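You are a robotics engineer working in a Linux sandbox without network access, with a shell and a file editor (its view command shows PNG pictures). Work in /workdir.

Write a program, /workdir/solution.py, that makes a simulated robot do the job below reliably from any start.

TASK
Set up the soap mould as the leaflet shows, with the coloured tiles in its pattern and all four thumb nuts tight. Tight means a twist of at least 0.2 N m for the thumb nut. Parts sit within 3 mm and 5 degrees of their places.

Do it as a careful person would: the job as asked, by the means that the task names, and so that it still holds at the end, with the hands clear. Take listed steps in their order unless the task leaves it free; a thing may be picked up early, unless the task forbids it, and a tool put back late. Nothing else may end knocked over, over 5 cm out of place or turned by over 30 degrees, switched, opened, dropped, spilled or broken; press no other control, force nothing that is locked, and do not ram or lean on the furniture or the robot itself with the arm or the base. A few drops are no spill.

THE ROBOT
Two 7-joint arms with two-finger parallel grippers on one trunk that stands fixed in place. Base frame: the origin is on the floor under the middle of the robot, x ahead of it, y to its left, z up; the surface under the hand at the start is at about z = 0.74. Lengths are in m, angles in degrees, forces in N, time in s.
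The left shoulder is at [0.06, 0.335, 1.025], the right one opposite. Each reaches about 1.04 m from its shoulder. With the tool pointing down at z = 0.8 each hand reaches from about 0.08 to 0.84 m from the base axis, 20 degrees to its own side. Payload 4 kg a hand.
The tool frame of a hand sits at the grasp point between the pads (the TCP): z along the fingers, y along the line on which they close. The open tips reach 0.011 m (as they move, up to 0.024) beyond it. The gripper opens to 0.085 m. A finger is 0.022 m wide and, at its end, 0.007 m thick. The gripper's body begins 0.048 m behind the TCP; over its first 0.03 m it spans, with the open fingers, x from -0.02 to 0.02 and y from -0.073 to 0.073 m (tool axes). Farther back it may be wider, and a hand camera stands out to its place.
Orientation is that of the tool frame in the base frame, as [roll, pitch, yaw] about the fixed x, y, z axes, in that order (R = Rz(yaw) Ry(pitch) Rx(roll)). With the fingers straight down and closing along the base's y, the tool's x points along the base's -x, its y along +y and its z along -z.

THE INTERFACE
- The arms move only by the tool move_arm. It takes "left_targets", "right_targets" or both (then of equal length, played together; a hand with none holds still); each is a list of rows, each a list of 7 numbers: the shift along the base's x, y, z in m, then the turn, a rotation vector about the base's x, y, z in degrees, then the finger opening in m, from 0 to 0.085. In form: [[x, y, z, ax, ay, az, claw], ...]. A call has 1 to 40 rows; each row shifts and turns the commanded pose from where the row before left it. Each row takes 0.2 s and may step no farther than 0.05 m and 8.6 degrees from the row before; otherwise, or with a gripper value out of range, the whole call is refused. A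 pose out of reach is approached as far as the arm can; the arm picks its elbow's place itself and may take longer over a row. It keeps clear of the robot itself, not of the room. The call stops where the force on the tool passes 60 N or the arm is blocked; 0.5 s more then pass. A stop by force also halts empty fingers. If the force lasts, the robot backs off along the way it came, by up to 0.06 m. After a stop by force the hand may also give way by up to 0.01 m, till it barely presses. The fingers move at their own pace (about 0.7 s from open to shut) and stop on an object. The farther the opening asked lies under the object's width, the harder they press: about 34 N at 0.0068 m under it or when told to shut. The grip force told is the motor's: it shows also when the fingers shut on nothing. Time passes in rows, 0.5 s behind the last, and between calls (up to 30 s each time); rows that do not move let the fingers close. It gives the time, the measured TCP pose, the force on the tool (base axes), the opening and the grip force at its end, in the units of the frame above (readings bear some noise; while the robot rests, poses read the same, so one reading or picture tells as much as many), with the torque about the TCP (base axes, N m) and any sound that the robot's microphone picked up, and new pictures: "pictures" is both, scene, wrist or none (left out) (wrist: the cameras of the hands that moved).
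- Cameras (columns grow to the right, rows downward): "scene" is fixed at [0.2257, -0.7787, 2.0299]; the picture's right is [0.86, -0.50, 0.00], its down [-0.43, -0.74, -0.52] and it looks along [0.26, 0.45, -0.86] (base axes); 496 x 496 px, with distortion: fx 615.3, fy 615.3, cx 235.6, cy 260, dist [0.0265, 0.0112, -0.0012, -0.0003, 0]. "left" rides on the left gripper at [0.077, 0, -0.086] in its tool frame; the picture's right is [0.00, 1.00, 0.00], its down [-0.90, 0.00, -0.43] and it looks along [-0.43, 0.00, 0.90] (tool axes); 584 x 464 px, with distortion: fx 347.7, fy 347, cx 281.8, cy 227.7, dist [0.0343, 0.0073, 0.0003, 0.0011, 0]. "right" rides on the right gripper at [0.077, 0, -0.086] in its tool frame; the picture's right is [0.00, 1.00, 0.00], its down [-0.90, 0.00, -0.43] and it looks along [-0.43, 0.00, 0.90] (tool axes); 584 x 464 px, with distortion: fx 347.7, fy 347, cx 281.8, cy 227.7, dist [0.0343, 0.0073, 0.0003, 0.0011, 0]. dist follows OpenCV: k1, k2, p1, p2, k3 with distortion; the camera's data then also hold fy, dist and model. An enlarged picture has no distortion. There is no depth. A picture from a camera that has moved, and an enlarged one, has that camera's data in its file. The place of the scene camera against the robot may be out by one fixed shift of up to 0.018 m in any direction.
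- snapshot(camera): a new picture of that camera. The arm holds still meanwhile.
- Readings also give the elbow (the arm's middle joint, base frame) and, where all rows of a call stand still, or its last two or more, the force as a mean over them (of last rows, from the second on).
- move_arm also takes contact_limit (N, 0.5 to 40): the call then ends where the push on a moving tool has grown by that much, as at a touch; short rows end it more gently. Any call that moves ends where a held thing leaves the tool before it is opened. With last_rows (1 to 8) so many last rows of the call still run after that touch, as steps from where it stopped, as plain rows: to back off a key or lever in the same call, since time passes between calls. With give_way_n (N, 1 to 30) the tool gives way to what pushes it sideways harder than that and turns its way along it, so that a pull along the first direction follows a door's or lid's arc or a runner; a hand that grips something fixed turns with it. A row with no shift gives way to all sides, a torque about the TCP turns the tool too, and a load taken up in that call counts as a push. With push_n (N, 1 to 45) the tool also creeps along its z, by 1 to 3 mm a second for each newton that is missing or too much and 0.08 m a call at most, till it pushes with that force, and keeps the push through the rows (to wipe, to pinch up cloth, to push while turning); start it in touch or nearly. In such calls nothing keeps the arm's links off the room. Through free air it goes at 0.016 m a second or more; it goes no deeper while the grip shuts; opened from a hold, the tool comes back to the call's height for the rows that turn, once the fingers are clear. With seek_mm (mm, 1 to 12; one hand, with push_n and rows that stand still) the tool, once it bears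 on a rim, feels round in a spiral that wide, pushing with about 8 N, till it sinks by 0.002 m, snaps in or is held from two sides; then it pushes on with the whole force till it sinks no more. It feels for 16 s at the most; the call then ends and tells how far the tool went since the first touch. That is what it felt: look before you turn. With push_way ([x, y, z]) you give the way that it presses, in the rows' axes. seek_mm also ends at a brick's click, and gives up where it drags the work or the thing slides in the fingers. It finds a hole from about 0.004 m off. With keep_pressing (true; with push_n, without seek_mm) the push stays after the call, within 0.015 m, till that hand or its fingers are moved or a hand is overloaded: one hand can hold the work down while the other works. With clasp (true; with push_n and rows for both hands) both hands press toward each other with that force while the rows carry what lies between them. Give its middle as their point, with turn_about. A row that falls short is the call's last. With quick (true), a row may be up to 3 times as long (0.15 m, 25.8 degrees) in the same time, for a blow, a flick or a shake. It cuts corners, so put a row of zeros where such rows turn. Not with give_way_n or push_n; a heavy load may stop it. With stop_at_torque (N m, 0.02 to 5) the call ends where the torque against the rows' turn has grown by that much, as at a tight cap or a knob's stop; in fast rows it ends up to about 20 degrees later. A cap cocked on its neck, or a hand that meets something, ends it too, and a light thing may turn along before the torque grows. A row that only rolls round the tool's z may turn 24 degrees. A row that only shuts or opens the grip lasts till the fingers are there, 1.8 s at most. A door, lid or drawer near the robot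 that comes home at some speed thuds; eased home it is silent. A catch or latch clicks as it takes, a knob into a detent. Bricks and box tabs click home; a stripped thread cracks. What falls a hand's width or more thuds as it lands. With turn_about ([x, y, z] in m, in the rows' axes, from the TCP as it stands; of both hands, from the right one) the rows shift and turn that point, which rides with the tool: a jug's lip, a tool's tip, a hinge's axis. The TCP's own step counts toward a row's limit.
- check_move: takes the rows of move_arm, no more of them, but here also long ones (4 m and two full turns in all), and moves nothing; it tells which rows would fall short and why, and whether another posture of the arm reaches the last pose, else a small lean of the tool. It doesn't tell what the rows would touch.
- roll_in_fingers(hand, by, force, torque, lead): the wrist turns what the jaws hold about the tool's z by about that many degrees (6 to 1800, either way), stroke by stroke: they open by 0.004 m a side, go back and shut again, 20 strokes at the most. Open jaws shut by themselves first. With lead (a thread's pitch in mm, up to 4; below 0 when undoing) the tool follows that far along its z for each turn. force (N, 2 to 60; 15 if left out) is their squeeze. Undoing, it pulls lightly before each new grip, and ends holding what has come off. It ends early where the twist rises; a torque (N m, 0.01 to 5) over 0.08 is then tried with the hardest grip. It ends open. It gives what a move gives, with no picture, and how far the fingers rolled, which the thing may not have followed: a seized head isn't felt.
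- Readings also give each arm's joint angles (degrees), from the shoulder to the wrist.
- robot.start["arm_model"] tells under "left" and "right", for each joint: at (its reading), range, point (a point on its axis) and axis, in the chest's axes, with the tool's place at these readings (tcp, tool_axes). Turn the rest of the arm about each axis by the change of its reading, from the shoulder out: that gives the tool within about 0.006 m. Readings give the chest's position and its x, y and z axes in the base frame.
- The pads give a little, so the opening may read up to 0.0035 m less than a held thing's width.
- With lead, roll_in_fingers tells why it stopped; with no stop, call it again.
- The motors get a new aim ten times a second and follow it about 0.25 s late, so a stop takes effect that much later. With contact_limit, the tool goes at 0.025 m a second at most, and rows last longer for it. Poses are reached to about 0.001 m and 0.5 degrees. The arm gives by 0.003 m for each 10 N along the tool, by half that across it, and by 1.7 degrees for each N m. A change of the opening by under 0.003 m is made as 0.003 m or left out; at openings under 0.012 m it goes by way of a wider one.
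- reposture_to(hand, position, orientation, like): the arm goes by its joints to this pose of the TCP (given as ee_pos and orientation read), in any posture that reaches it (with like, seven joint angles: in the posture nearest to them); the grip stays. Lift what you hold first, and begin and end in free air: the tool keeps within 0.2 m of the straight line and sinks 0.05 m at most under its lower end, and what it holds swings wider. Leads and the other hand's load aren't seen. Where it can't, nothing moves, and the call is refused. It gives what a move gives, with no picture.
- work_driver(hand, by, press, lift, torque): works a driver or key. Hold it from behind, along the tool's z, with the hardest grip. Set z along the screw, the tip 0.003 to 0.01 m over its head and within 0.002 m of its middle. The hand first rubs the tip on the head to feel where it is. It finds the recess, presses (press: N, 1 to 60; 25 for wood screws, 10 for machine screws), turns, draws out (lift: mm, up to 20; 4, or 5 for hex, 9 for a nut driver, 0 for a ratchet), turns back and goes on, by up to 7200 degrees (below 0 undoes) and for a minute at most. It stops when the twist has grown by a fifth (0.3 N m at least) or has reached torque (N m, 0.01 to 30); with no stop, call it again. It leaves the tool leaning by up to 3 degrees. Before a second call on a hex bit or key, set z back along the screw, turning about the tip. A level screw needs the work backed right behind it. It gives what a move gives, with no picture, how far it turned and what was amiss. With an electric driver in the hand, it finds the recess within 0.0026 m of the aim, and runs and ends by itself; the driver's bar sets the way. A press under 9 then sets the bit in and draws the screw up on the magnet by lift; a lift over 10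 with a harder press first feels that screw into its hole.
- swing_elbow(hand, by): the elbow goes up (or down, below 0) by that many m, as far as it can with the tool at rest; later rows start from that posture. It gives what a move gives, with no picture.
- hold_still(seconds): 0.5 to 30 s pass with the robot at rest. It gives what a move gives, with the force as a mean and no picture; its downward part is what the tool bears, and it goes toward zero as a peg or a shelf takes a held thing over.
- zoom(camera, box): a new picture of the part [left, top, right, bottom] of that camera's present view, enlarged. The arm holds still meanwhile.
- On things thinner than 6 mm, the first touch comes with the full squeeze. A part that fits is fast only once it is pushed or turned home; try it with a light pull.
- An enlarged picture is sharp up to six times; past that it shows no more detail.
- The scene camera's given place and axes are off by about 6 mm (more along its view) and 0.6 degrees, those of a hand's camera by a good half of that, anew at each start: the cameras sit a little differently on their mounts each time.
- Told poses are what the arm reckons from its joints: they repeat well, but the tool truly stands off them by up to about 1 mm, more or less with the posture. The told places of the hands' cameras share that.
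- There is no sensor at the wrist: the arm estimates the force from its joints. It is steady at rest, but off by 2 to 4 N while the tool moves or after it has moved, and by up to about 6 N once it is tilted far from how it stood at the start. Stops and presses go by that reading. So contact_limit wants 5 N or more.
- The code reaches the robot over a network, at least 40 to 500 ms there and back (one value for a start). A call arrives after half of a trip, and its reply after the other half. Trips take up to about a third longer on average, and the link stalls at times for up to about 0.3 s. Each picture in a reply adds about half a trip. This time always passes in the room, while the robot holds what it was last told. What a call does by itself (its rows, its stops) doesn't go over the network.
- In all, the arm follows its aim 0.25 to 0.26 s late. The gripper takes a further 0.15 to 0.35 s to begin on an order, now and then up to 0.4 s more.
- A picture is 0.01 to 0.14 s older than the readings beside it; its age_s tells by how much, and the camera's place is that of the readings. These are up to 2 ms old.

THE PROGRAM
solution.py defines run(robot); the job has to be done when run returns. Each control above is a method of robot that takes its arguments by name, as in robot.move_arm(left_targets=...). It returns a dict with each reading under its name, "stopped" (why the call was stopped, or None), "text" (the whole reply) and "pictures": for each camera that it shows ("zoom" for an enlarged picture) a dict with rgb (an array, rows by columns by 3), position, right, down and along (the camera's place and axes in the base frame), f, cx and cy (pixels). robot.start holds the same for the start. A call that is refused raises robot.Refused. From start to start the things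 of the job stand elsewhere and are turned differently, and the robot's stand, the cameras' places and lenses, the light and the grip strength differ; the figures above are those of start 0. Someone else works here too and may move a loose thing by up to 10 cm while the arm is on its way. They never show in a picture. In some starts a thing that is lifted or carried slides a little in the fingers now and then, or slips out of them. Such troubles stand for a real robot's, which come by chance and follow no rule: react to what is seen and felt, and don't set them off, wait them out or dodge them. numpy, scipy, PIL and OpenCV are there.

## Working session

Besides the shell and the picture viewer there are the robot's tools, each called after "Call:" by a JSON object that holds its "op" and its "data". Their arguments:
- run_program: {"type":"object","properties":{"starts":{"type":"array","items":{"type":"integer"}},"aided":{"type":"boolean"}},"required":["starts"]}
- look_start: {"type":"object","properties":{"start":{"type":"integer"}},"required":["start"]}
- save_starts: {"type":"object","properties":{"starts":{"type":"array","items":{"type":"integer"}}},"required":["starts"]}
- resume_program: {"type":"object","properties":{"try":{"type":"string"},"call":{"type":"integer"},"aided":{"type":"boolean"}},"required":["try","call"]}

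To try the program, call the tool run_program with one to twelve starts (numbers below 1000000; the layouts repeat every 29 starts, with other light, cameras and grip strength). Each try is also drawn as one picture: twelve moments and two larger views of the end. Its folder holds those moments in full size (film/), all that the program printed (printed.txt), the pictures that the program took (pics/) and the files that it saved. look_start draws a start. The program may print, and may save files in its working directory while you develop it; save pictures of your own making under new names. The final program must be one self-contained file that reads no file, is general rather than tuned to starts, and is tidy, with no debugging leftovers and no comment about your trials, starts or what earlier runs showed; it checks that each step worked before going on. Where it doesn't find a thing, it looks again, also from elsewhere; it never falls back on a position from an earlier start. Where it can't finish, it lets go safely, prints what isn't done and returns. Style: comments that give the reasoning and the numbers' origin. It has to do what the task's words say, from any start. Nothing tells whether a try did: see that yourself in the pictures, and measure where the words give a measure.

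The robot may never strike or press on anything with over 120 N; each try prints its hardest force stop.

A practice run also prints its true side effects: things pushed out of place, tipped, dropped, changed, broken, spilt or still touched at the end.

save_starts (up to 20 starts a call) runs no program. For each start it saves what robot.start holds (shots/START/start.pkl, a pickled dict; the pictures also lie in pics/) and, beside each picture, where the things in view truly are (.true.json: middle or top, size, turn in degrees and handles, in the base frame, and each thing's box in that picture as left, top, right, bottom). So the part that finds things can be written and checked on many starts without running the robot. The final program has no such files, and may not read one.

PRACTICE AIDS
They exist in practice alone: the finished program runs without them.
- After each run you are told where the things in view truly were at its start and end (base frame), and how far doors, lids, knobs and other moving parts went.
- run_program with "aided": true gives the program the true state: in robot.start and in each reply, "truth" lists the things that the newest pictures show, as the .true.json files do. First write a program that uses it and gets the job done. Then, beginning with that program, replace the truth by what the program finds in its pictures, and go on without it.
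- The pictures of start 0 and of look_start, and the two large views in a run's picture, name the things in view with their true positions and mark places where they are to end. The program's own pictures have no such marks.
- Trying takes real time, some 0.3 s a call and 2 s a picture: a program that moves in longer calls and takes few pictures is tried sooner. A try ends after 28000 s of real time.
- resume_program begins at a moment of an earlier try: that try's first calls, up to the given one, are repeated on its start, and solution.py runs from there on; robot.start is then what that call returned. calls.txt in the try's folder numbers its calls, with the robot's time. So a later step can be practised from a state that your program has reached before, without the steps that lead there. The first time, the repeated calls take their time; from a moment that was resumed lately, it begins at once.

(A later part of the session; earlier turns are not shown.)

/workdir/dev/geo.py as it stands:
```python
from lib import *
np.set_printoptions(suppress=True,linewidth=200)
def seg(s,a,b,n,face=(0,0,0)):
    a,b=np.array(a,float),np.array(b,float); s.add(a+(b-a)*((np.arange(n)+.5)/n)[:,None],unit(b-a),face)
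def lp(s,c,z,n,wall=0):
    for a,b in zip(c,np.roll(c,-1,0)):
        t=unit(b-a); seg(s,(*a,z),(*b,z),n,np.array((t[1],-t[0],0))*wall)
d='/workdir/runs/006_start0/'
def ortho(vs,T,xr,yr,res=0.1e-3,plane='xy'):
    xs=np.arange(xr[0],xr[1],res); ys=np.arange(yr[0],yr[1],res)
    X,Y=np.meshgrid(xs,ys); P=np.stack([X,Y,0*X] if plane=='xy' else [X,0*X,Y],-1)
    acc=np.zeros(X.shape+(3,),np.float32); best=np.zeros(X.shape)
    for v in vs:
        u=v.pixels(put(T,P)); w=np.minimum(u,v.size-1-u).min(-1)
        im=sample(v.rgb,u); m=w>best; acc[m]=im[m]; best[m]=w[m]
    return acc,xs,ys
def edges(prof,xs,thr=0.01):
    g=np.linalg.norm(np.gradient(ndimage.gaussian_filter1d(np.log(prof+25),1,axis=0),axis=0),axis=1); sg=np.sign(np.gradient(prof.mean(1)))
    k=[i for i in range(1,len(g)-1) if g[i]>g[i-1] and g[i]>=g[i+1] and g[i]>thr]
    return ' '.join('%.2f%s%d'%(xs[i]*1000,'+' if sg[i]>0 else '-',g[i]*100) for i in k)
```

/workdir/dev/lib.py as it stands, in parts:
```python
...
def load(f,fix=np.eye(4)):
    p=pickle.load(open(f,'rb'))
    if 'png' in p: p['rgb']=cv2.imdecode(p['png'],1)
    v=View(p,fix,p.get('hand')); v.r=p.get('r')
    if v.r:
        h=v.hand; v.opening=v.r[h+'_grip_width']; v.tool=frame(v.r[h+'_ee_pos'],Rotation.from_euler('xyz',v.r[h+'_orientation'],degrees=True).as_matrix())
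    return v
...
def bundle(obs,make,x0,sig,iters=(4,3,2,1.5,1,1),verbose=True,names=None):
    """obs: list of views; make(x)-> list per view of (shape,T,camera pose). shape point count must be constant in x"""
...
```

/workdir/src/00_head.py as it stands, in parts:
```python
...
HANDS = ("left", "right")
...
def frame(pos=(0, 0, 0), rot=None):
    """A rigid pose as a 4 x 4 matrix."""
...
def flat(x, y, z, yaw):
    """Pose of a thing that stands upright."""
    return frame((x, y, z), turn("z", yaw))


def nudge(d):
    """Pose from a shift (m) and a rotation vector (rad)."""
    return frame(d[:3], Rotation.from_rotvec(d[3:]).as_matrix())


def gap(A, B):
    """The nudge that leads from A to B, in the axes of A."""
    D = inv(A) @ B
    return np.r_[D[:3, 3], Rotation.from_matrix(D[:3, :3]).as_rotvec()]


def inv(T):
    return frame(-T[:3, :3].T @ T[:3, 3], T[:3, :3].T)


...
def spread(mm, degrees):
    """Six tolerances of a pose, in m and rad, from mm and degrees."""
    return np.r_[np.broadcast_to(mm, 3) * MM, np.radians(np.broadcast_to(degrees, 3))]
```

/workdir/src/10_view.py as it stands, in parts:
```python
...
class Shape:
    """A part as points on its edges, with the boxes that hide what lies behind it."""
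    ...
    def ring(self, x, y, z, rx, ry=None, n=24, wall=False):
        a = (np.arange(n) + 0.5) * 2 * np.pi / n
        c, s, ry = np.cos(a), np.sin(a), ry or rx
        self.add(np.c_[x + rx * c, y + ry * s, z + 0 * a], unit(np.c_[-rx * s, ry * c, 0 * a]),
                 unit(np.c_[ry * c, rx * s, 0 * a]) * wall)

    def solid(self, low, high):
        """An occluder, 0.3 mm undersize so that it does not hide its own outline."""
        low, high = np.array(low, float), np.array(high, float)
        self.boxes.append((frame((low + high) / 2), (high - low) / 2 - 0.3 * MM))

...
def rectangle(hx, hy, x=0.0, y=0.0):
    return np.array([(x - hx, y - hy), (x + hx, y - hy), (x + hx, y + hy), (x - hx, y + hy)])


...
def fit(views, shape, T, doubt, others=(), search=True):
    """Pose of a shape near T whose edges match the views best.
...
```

View /workdir/dev/v/a.png

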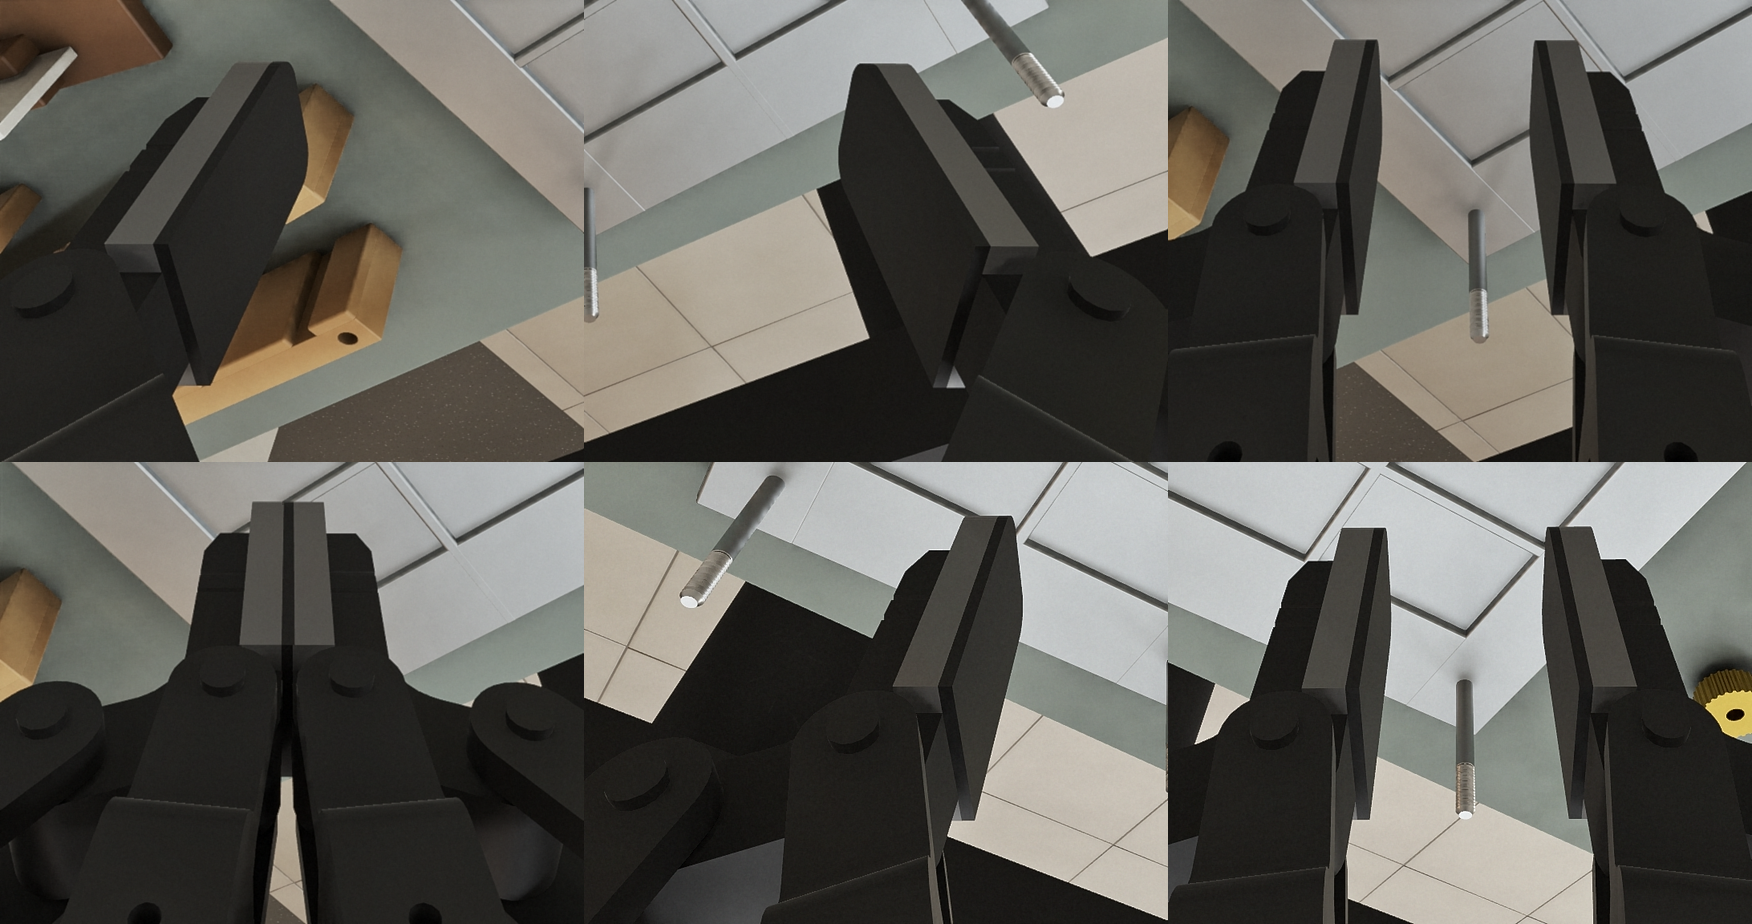

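```bash
cd /workdir/dev; cat > t_cal.py <<'E'
from geo import *
def base(L,W,px,py,sx,sy,sh,dep,r,L2,W2,h=.014):
    s=Shape(0.006)
    lp(s,rectangle(L,W),h,30)
    lp(s,rectangle(L2,W2),0,30,1)
    for i in range(4):
        for j in range(2):
            c=rectangle(px/2,py/2,(i-1.5)*.046,(j-.5)*.062)
            lp(s,c,h,6); lp(s,c,h-dep,6,-1)
    for a in(-1,1):
        for b in (-1,1):
            s.ring(a*sx,b*sy,h,r,n=8,wall=True); s.ring(a*sx,b*sy,sh,.002,n=12)
    s.solid((-.131,-.091,0),(.131,.091,.01))
    return s
def fing(v):
    w=v.opening/2; v.fingers=[(v.tool@frame((0,s*(w+.012),-.03)),np.array([.02,.018,.05])) for s in(-1,1)]
if __name__=='__main__':
  out={}
  g0=[.131,.091,.042,.058,.110,.0725,.065,.004,.0025,.132,.092]
  for st,pose in ((61,(.537,.015,3)),(65,(.54,-.05,-90)),(72,(.524,-.07,-90))):
    fs=sorted(glob.glob(f'/workdir/runs/009_start{st}/p*.pkl'))
    for k,h in enumerate(HANDS):
        vs=[load(fs[12*k+i]) for i in (0,1,2,3,10,11)]
        for v in vs: fing(v)
        b0=base(*g0); P=flat(pose[0],pose[1],.74,pose[2])
        Ts=[fit([v],b0,P,spread([8,8,10],[.3,.3,1.5]))[0] for v in vs]
        Ts=[fit([v],b0,T,spread(2,.5))[0] for v,T in zip(vs,Ts)]
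        def r(x):
            fx=nudge(x[:6]); T=flat(*x[6:10])
            return np.concatenate([gap(inv(v.told@fx)@T, inv(v.told)@t)*[1,1,1,.1,.1,.1] for v,t in zip(vs,Ts)]+[x[:6]*0.02])*1000
        s=least_squares(r,np.r_[np.zeros(6),pose[0],pose[1],.74,pose[2]])
        x0=np.r_[s.x,g0,np.zeros(36)]
        sig=np.r_[spread(4,.5),.01,.01,.01,2,[.001]*11,np.tile(spread(.2,.04),6)]
        def make(x):
            sh=base(*x[10:21]); T=flat(*x[6:10])
            return [(sh,T,v.told@nudge(x[:6])@nudge(x[21+6*i:27+6*i])) for i,v in enumerate(vs)]
        x=bundle(vs,make,x0,sig,iters=(2,1.5,1,1))
        print(st,h,'fix',(x[:3]*1000).round(2),np.degrees(x[3:6]).round(2),'pose',x[6:10].round(4),'\n   geo',(x[10:21]*1000).round(2),'pv',(x[21:].reshape(6,6)*[1e3,1e3,1e3,57,57,57]).std(0).round(2))
        out[st,h]=x
  pickle.dump(out,open('cal.pkl','wb'))
E
time python3 t_cal.py
```

```text
med|res| [0.22, 0.37, 0.26, 0.22, 0.27, 0.25]
61 left fix [0.7  1.24 0.14] [ 0.03  0.31 -0.33] pose [0.5368 0.0153 0.7397 3.2661] 
   geo [131.25  91.24  43.19  59.1  110.04  72.59  65.13   3.4    2.05 132.    91.83] pv [0.17 0.48 0.16 0.14 0.03 0.02]
med|res| [0.21, 0.3, 0.24, 0.17, 0.22, 0.23]
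61 right fix [-0.86 -0.57  5.16] [-0.4  -0.15  0.35] pose [0.5367 0.0156 0.7401 3.0304] 
   geo [130.99  91.02  43.17  58.97 109.94  72.39  65.13   3.2    2.17 132.    92.2 ] pv [0.1  0.37 0.46 0.12 0.17 0.07]
med|res| [0.26, 0.33, 0.27, 0.27, 0.31, 0.22]
65 left fix [ 1.35 -3.11 -3.78] [0.15 0.19 0.14] pose [  0.5398  -0.0506   0.74   -90.0483] 
   geo [131.18  91.24  42.96  59.09 109.98  72.36  65.19   3.61   2.07 132.    92.  ] pv [0.12 0.24 0.13 0.06 0.09 0.01]
med|res| [0.2, 0.37, 0.22, 0.14, 0.23, 0.17]
65 right fix [-1.33 -2.4   0.32] [-0.23 -0.15  0.36] pose [  0.5392  -0.0507   0.7384 -89.8881] 
   geo [131.11  90.97  42.95  59.21 110.04  72.48  65.01   3.3    2.26 132.    92.  ] pv [0.38 0.35 0.24 0.12 0.15 0.03]
med|res| [0.25, 0.31, 0.26, 0.26, 0.34, 0.22]
72 left fix [ 3.65 -0.59 -0.44] [-0.11  0.73 -0.21] pose [  0.5233  -0.0698   0.7404 -89.3815] 
   geo [131.15  91.19  42.97  59.07 110.03  72.45  65.06   3.53   2.19 132.    92.  ] pv [0.74 0.1  0.2  0.07 0.18 0.04]
med|res| [0.23, 0.42, 0.24, 0.2, 0.26, 0.27]
72 right fix [ 0.34 -0.13  4.76] [-0.31  0.51 -0.16] pose [  0.5235  -0.0703   0.7394 -89.6011] 
   geo [131.31  91.07  43.02  59.28 110.08  72.46  65.13   3.26   2.15 132.    92.  ] pv [0.05 0.13 0.16 0.04 0.09 0.01]
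real	0m45.231s
user	1m4.339s
sys	0m0.182s
```

```bash
cd /workdir && ls -la . src dev runs && cat src/00_head.py src/10_view.py
```

```text
.:
total 60
drwxr-xr-x  8 agent agent  4096 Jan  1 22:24 .
drwxr-xr-x 22 root  root   4096 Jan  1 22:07 ..
drwxr-xr-x  3 agent agent  4096 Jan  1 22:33 dev
drwxr-xr-x  2 agent agent  4096 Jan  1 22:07 pics
drwxr-xr-x 22 agent agent  4096 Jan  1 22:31 runs
drwxr-xr-x 31 agent agent  4096 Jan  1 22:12 shots
-rw-r--r--  1 agent agent 21961 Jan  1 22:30 solution.py
drwxr-xr-x  2 agent agent  4096 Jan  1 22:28 src
drwxr-xr-x  3 agent agent  4096 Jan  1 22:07 start0

dev:
total 72
drwxr-xr-x 3 agent agent 4096 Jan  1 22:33 .
drwxr-xr-x 8 agent agent 4096 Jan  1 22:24 ..
-rw-r--r-- 1 agent agent  278 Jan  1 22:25 Tb.pkl
-rw-r--r-- 1 agent agent 2256 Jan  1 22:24 base0.py
-rw-r--r-- 1 agent agent 3103 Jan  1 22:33 cal.pkl
-rw-r--r-- 1 agent agent  913 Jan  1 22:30 collect.py
-rw-r--r-- 1 agent agent  176 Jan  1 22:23 fix_r0.npy
-rw-r--r-- 1 agent agent 1137 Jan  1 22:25 geo.py
-rw-r--r-- 1 agent agent 1696 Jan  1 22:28 harness.py
-rw-r--r-- 1 agent agent 2175 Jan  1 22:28 lib.py
-rw-r--r-- 1 agent agent  835 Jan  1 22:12 mont.py
-rw-r--r-- 1 agent agent  693 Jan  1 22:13 stats.py
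-rw-r--r-- 1 agent agent  664 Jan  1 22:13 stats2.py
-rw-r--r-- 1 agent agent 2111 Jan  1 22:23 t_base.py
-rw-r--r-- 1 agent agent 2029 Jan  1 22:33 t_cal.py
-rw-r--r-- 1 agent agent  789 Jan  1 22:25 t_geo.py
-rw-r--r-- 1 agent agent 1521 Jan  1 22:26 t_geo2.py
drwxr-xr-x 2 agent agent 4096 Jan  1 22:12 v

runs:
total 88
drwxr-xr-x 22 agent agent 4096 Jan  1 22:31 .
drwxr-xr-x  8 agent agent 4096 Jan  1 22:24 ..
drwxr-xr-x  4 agent agent 4096 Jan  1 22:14 003_start0
drwxr-xr-x  4 agent agent 4096 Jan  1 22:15 004_start0
drwxr-xr-x  4 agent agent 4096 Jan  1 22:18 005_start0
drwxr-xr-x  4 agent agent 4096 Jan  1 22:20 006_start0
drwxr-xr-x  4 agent agent 4096 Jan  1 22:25 007_start0
drwxr-xr-x  4 agent agent 4096 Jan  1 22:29 008_start29
drwxr-xr-x  4 agent agent 4096 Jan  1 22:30 008_start30
drwxr-xr-x  4 agent agent 4096 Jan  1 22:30 008_start31
drwxr-xr-x  4 agent agent 4096 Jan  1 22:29 008_start32
drwxr-xr-x  4 agent agent 4096 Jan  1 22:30 008_start33
drwxr-xr-x  4 agent agent 4096 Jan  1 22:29 008_start34
drwxr-xr-x  4 agent agent 4096 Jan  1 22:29 008_start35
drwxr-xr-x  4 agent agent 4096 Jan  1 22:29 008_start36
drwxr-xr-x  4 agent agent 4096 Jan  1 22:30 008_start37
drwxr-xr-x  4 agent agent 4096 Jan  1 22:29 008_start38
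drwxr-xr-x  4 agent agent 4096 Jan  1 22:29 008_start39
drwxr-xr-x  4 agent agent 4096 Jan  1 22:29 008_start40
drwxr-xr-x  4 agent agent 4096 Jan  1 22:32 009_start61
drwxr-xr-x  4 agent agent 4096 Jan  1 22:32 009_start65
drwxr-xr-x  4 agent agent 4096 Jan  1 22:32 009_start72

src:
total 32
drwxr-xr-x 2 agent agent  4096 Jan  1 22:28 .
drwxr-xr-x 8 agent agent  4096 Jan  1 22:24 ..
-rw-r--r-- 1 agent agent  1865 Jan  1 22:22 00_head.py
-rw-r--r-- 1 agent agent 11453 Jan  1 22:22 10_view.py
-rw-r--r-- 1 agent agent  6034 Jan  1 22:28 30_arm.py
import itertools

import cv2
import numpy as np
from scipy import ndimage
from scipy.optimize import least_squares
from scipy.spatial.transform import Rotation

MM = 0.001
UP = np.array([0.0, 0.0, 1.0])
HANDS = ("left", "right")


# ------------------------------------------------------------------ frames

def frame(pos=(0, 0, 0), rot=None):
    """A rigid pose as a 4 x 4 matrix."""
    T = np.eye(4)
    T[:3, 3] = pos
    if rot is not None:
        T[:3, :3] = rot
    return T


def turn(axis, degrees):
    """Rotation matrix about a named axis or a unit vector."""
    if isinstance(axis, str):
        axis = np.eye(3)["xyz".index(axis)]
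    return Rotation.from_rotvec(np.asarray(axis) * np.radians(degrees)).as_matrix()


def flat(x, y, z, yaw):
    """Pose of a thing that stands upright."""
    return frame((x, y, z), turn("z", yaw))


def nudge(d):
    """Pose from a shift (m) and a rotation vector (rad)."""
    return frame(d[:3], Rotation.from_rotvec(d[3:]).as_matrix())


def gap(A, B):
    """The nudge that leads from A to B, in the axes of A."""
    D = inv(A) @ B
    return np.r_[D[:3, 3], Rotation.from_matrix(D[:3, :3]).as_rotvec()]


def inv(T):
    return frame(-T[:3, :3].T @ T[:3, 3], T[:3, :3].T)


def put(T, points):
    return np.asarray(points, float) @ T[:3, :3].T + T[:3, 3]


def shifted(T, d):
    return frame(T[:3, 3] + d, T[:3, :3])


def heading(T):
    return np.degrees(np.arctan2(T[1, 0], T[0, 0]))


def wrap(degrees, period=360.0):
    return (degrees + period / 2) % period - period / 2


def unit(v):
    return v / np.maximum(np.linalg.norm(v, axis=-1, keepdims=True), 1e-12)


def norm(v):
    return float(np.linalg.norm(v))


def spread(mm, degrees):
    """Six tolerances of a pose, in m and rad, from mm and degrees."""
    return np.r_[np.broadcast_to(mm, 3) * MM, np.radians(np.broadcast_to(degrees, 3))]


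# ---------------------------------------------------------------- pictures

class View:
    """One picture with the pose (x right, y down, z along) and lens of its camera."""

    def __init__(self, picture, fix=np.eye(4), hand=None):
        axes = np.c_[picture["right"], picture["down"], picture["along"]]
        self.told = frame(picture["position"], Rotation.from_matrix(axes).as_matrix())
        self.pose = self.told @ fix
        self.hand = hand
        self.rgb = np.asarray(picture["rgb"], np.float32)
        self.size = np.array(self.rgb.shape[1::-1])
        self.f = np.array([picture["f"], picture.get("fy", picture["f"])])
        self.c = np.array([picture["cx"], picture["cy"]])
        self.dist = np.asarray(picture.get("dist", np.zeros(5)), float)
        self.fingers = []          # boxes of the hand that hide a part of the picture
        # Edges are found in log colour, so that shade and sunlight count alike.
        self.log = cv2.GaussianBlur(np.log(self.rgb + 25.0), (0, 0), 0.7)

    @property
    def eye(self):
        return self.pose[:3, 3]

    def bend(self, xy):
        k1, k2, p1, p2, k3 = self.dist
        x, y = xy[..., 0], xy[..., 1]
        r2 = np.minimum(x * x + y * y, 4.0)
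        k = 1 + r2 * (k1 + r2 * (k2 + r2 * k3))
        return np.stack([x * k + 2 * p1 * x * y + p2 * (r2 + 2 * x * x),
                         y * k + p1 * (r2 + 2 * y * y) + 2 * p2 * x * y], -1)

    def pixels(self, points, pose=None):
        q = put(inv(self.pose if pose is None else pose), points)
        return self.bend(q[..., :2] / np.maximum(q[..., 2:], 1e-3)) * self.f + self.c

    def rays(self, pixels):
        want = (np.asarray(pixels, float) - self.c) / self.f
        xy = want.copy()
        for _ in range(5):
            xy += want - self.bend(xy)
        return unit(np.concatenate([xy, np.ones_like(xy[..., :1])], -1)) @ self.pose[:3, :3].T

    def on_level(self, pixels, z):
        d = self.rays(pixels)
        return self.eye + d * ((z - self.eye[2]) / np.minimum(d[..., 2:], -1e-3))

    def inside(self, pixels, margin=0):
        return ((pixels >= margin) & (pixels <= self.size - 1 - margin)).all(-1)

    def sees(self, points, boxes=(), margin=0):
        """Which points lie in the picture with no box (pose, half size) in front."""
        points = np.asarray(points, float)
        ok = self.inside(self.pixels(points), margin)
        for T, half in [*boxes, *self.fingers]:
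            back = inv(T)
            o = put(back, self.eye)
            d = put(back, points) - o
            d = np.where(np.abs(d) < 1e-9, 1e-9, d)
            a, b = (-half - o) / d, (half - o) / d
            enter, leave = np.minimum(a, b).max(-1), np.maximum(a, b).min(-1)
            ok &= ~((enter < leave) & (enter < 1) & (leave > 0))
        return ok


def sample(image, pixels):
    """Bilinear lookup of an image at an array (..., 2) of pixels."""
    flat_ = np.asarray(pixels, np.float32).reshape(-1, 2)
    n, width = len(flat_), 1024
    grid = np.zeros((-(-max(n, 1) // width) * width, 2), np.float32)
    grid[:n] = flat_
    out = cv2.remap(image, grid.reshape(-1, width, 2), None, cv2.INTER_LINEAR,
                    borderMode=cv2.BORDER_REPLICATE)
    return out.reshape(-1, *image.shape[2:])[:n].reshape(*np.shape(pixels)[:-1], *image.shape[2:])


# ------------------------------------------------------- edge models and fit

class Shape:
    """A part as points on its edges, with the boxes that hide what lies behind it."""

    def __init__(self, step):
        self.step = step
        self.points, self.tangents, self.faces = np.zeros((0, 3)), np.zeros((0, 3)), np.zeros((0, 3))
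        self.boxes, self.posts = [], []

    def add(self, points, tangents, faces=(0, 0, 0)):
        """faces: the normal of a wall that has to face the camera for the point to show."""
        self.points = np.r_[self.points, points]
        self.tangents = np.r_[self.tangents, np.broadcast_to(tangents, points.shape)]
        self.faces = np.r_[self.faces, np.broadcast_to(faces, points.shape)]

    def line(self, a, b, face=(0, 0, 0), step=None):
        a, b = np.array(a, float), np.array(b, float)
        n = max(1, round(norm(b - a) / (step or self.step)))
        self.add(a + (b - a) * ((np.arange(n) + 0.5) / n)[:, None], unit(b - a), face)

    def loop(self, corners, z, step=None):
        for a, b in zip(corners, np.roll(corners, -1, 0)):
            self.line((*a, z), (*b, z), step=step)

    def ring(self, x, y, z, rx, ry=None, n=24, wall=False):
        a = (np.arange(n) + 0.5) * 2 * np.pi / n
        c, s, ry = np.cos(a), np.sin(a), ry or rx
        self.add(np.c_[x + rx * c, y + ry * s, z + 0 * a], unit(np.c_[-rx * s, ry * c, 0 * a]),
                 unit(np.c_[ry * c, rx * s, 0 * a]) * wall)

    def solid(self, low, high):
        """An occluder, 0.3 mm undersize so that it does not hide its own outline."""
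        low, high = np.array(low, float), np.array(high, float)
        self.boxes.append((frame((low + high) / 2), (high - low) / 2 - 0.3 * MM))

    def post(self, x, y, z0, z1, radius):
        """An upright cylinder: its outline depends on where it is seen from."""
        self.posts.append((x, y, z0, z1, radius))

    def boxes_at(self, T):
        return [(T @ B, half) for B, half in self.boxes]

    def shown(self, view, T, others=(), margin=3):
        """The edge points (own frame) and their tangents that a view shows."""
        eye = put(inv(T), view.eye)
        keep = ((eye - self.points) * self.faces).sum(1) >= 0
        P, D = [self.points[keep]], [self.tangents[keep]]
        for x, y, z0, z1, radius in self.posts:
            side = unit(np.array([eye[1] - y, x - eye[0], 0.0])) * radius
            z = np.arange(z0 + self.step / 4, z1, self.step / 2)
            for s in (side, -side):
                P.append(np.c_[x + s[0] + 0 * z, y + s[1] + 0 * z, z])
                D.append(np.tile(UP, (len(z), 1)))
        P, D = np.concatenate(P), np.concatenate(D)
        # An edge that points at the camera has no direction in the picture.
        ok = np.abs((unit(P - eye) * D).sum(1)) < 0.97
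        ok &= view.sees(put(T, P), [*self.boxes_at(T), *others], margin)
        return P[ok], D[ok]


def rectangle(hx, hy, x=0.0, y=0.0):
    return np.array([(x - hx, y - hy), (x + hx, y - hy), (x + hx, y + hy), (x - hx, y + hy)])


class Probe:
    """Edge strength across the expected edges of a shape in one view.

    strength[i, k] belongs to point i, (k - half) half-pixels along its normal."""

    def __init__(self, view, shape, T, others, reach):
        self.view, self.half = view, int(2 * reach)
        self.P, D = shape.shown(view, T, others)
        self.at = view.pixels(put(T, self.P))
        along = unit(view.pixels(put(T, self.P + 1e-4 * D)) - self.at)
        self.normal = np.c_[-along[:, 1], along[:, 0]]
        t = np.arange(-self.half - 1, self.half + 2) / 2
        grid = (self.at[:, None, None] + self.normal[:, None, None] * t[:, None, None]
                + along[:, None, None] * np.array([-2.0, -1, 0, 1, 2])[:, None])
        profile = sample(view.log, grid).mean(2)
        self.strength = np.linalg.norm(profile[:, 2:] - profile[:, :-2], axis=-1)
        self.strength *= view.inside(grid[:, 1:-1, 2], 1)

    def offsets(self, T, camera=None):
        """How far (px) the points move across their edges when the part stands at T."""
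        return ((self.view.pixels(put(T, self.P), camera) - self.at) * self.normal).sum(1)

    def slopes(self, T):
        here = self.offsets(T)
        return np.stack([self.offsets(T @ nudge(d)) - here for d in np.eye(6) * 1e-5], 1) / 1e-5

    def peaks(self, expected, window):
        """Place (px) and weight of the best edge within a window of the expected places."""
        s = self.strength
        t = (np.arange(1, s.shape[1] - 1) - self.half) / 2
        low, mid, high = s[:, :-2], s[:, 1:-1], s[:, 2:]
        worth = (np.sqrt(mid) * ((mid >= low) & (mid > high))
                 * np.exp(-0.5 * ((t - expected[:, None]) / window) ** 2))
        i, k = np.arange(len(s)), worth.argmax(1)
        a, b, c = low[i, k], mid[i, k], high[i, k]
        place = t[k] + 0.25 * (a - c) / np.minimum(a - 2 * b + c, -1e-9)
        # Grain gives slopes up to about 0.012 per pixel; clear edges give 0.06 and more.
        return place, np.clip((b - 0.012) / 0.05, 0, 1) * (worth[i, k] > 0)


def fit(views, shape, T, doubt, others=(), search=True):
    """Pose of a shape near T whose edges match the views best.

    doubt: how far each of the six pose values (own axes) may be off; 0 holds it fixed.
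    Returns the pose, the share of its shown edge points that lie on an edge of the
    picture, and the count of those points."""
    start, free = T, np.flatnonzero(doubt > 0)
    size = np.abs(shape.points).max()
    per_metre = [v.f[0] / max(norm(T[:3, 3] - v.eye), 0.08) for v in views]
    if search:
        # Neighbouring edges look alike, so all are matched at once: random poses within
        # the doubt, drawn ever closer round the best ones, on ever less blurred profiles.
        slack = norm(doubt[:3]) + doubt[3:].max() * size
        probes = [Probe(v, shape, T, others, min(1.3 * slack * k + 3, 70))
                  for v, k in zip(views, per_metre)]
        probes = [p for p in probes if len(p.P)]
        if not probes:
            return T, 0.0, 0
        slopes = [p.slopes(T)[:, free] * doubt[free] for p in probes]
        rng = np.random.default_rng(0)
        tries = rng.uniform(-1, 1, (1500, len(free)))
        for width in (0.16, 0.08, 0.04, 0.02):
            score = np.zeros(len(tries))
            for p, J in zip(probes, slopes):
                blur = max(1.0, 0.8 * width * np.sqrt((J ** 2).sum(1).mean()))
                s = ndimage.gaussian_filter1d(np.sqrt(np.minimum(p.strength, 0.15)), blur, axis=1)
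                s -= np.median(s, 1, keepdims=True)
                s[:, [0, -1]] = 0
                k = np.clip(np.rint(2 * tries @ J.T).astype(int) + p.half, 0, 2 * p.half)
                score += s[np.arange(len(s)), k].sum(1)
            best = tries[np.argsort(-score)[:25]]
            tries = np.r_[best, np.clip(np.repeat(best, 20, 0)
                                        + rng.normal(0, width * 0.7, (500, len(free))), -1.2, 1.2)]
        d = np.zeros(6)
        d[free] = best[0] * doubt[free]
        T = T @ nudge(d)
    for windows in ((3.0, 2.0, 1.5), (1.5, 1.0, 1.0)):
        probes = [p for p in (Probe(v, shape, T, others, 8) for v in views) if len(p.P)]
        if not probes:
            return T, 0.0, 0
        J = np.concatenate([p.slopes(T) for p in probes])[:, free] * doubt[free]
        for window in windows:
            now = [p.offsets(T) for p in probes]
            found = [p.peaks(e, window) for p, e in zip(probes, now)]
            miss = np.concatenate([f[0] - e for f, e in zip(found, now)])
            clear = np.concatenate([f[1] for f in found])
            # Errors of neighbouring points go together: they count as 2 px each.
            w = clear / (1 + (miss / window) ** 2) ** 2 / 2.0 ** 2
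            off = gap(start, T)[free] / doubt[free]
            d = np.zeros(6)
            d[free] = doubt[free] * np.linalg.solve((J.T * w) @ J + np.eye(len(free)),
                                                    (J.T * w) @ miss - off)
            T = T @ nudge(d)
    return T, float(np.mean((np.abs(miss) < 1.5) & (clear > 0.15))), len(miss)
```

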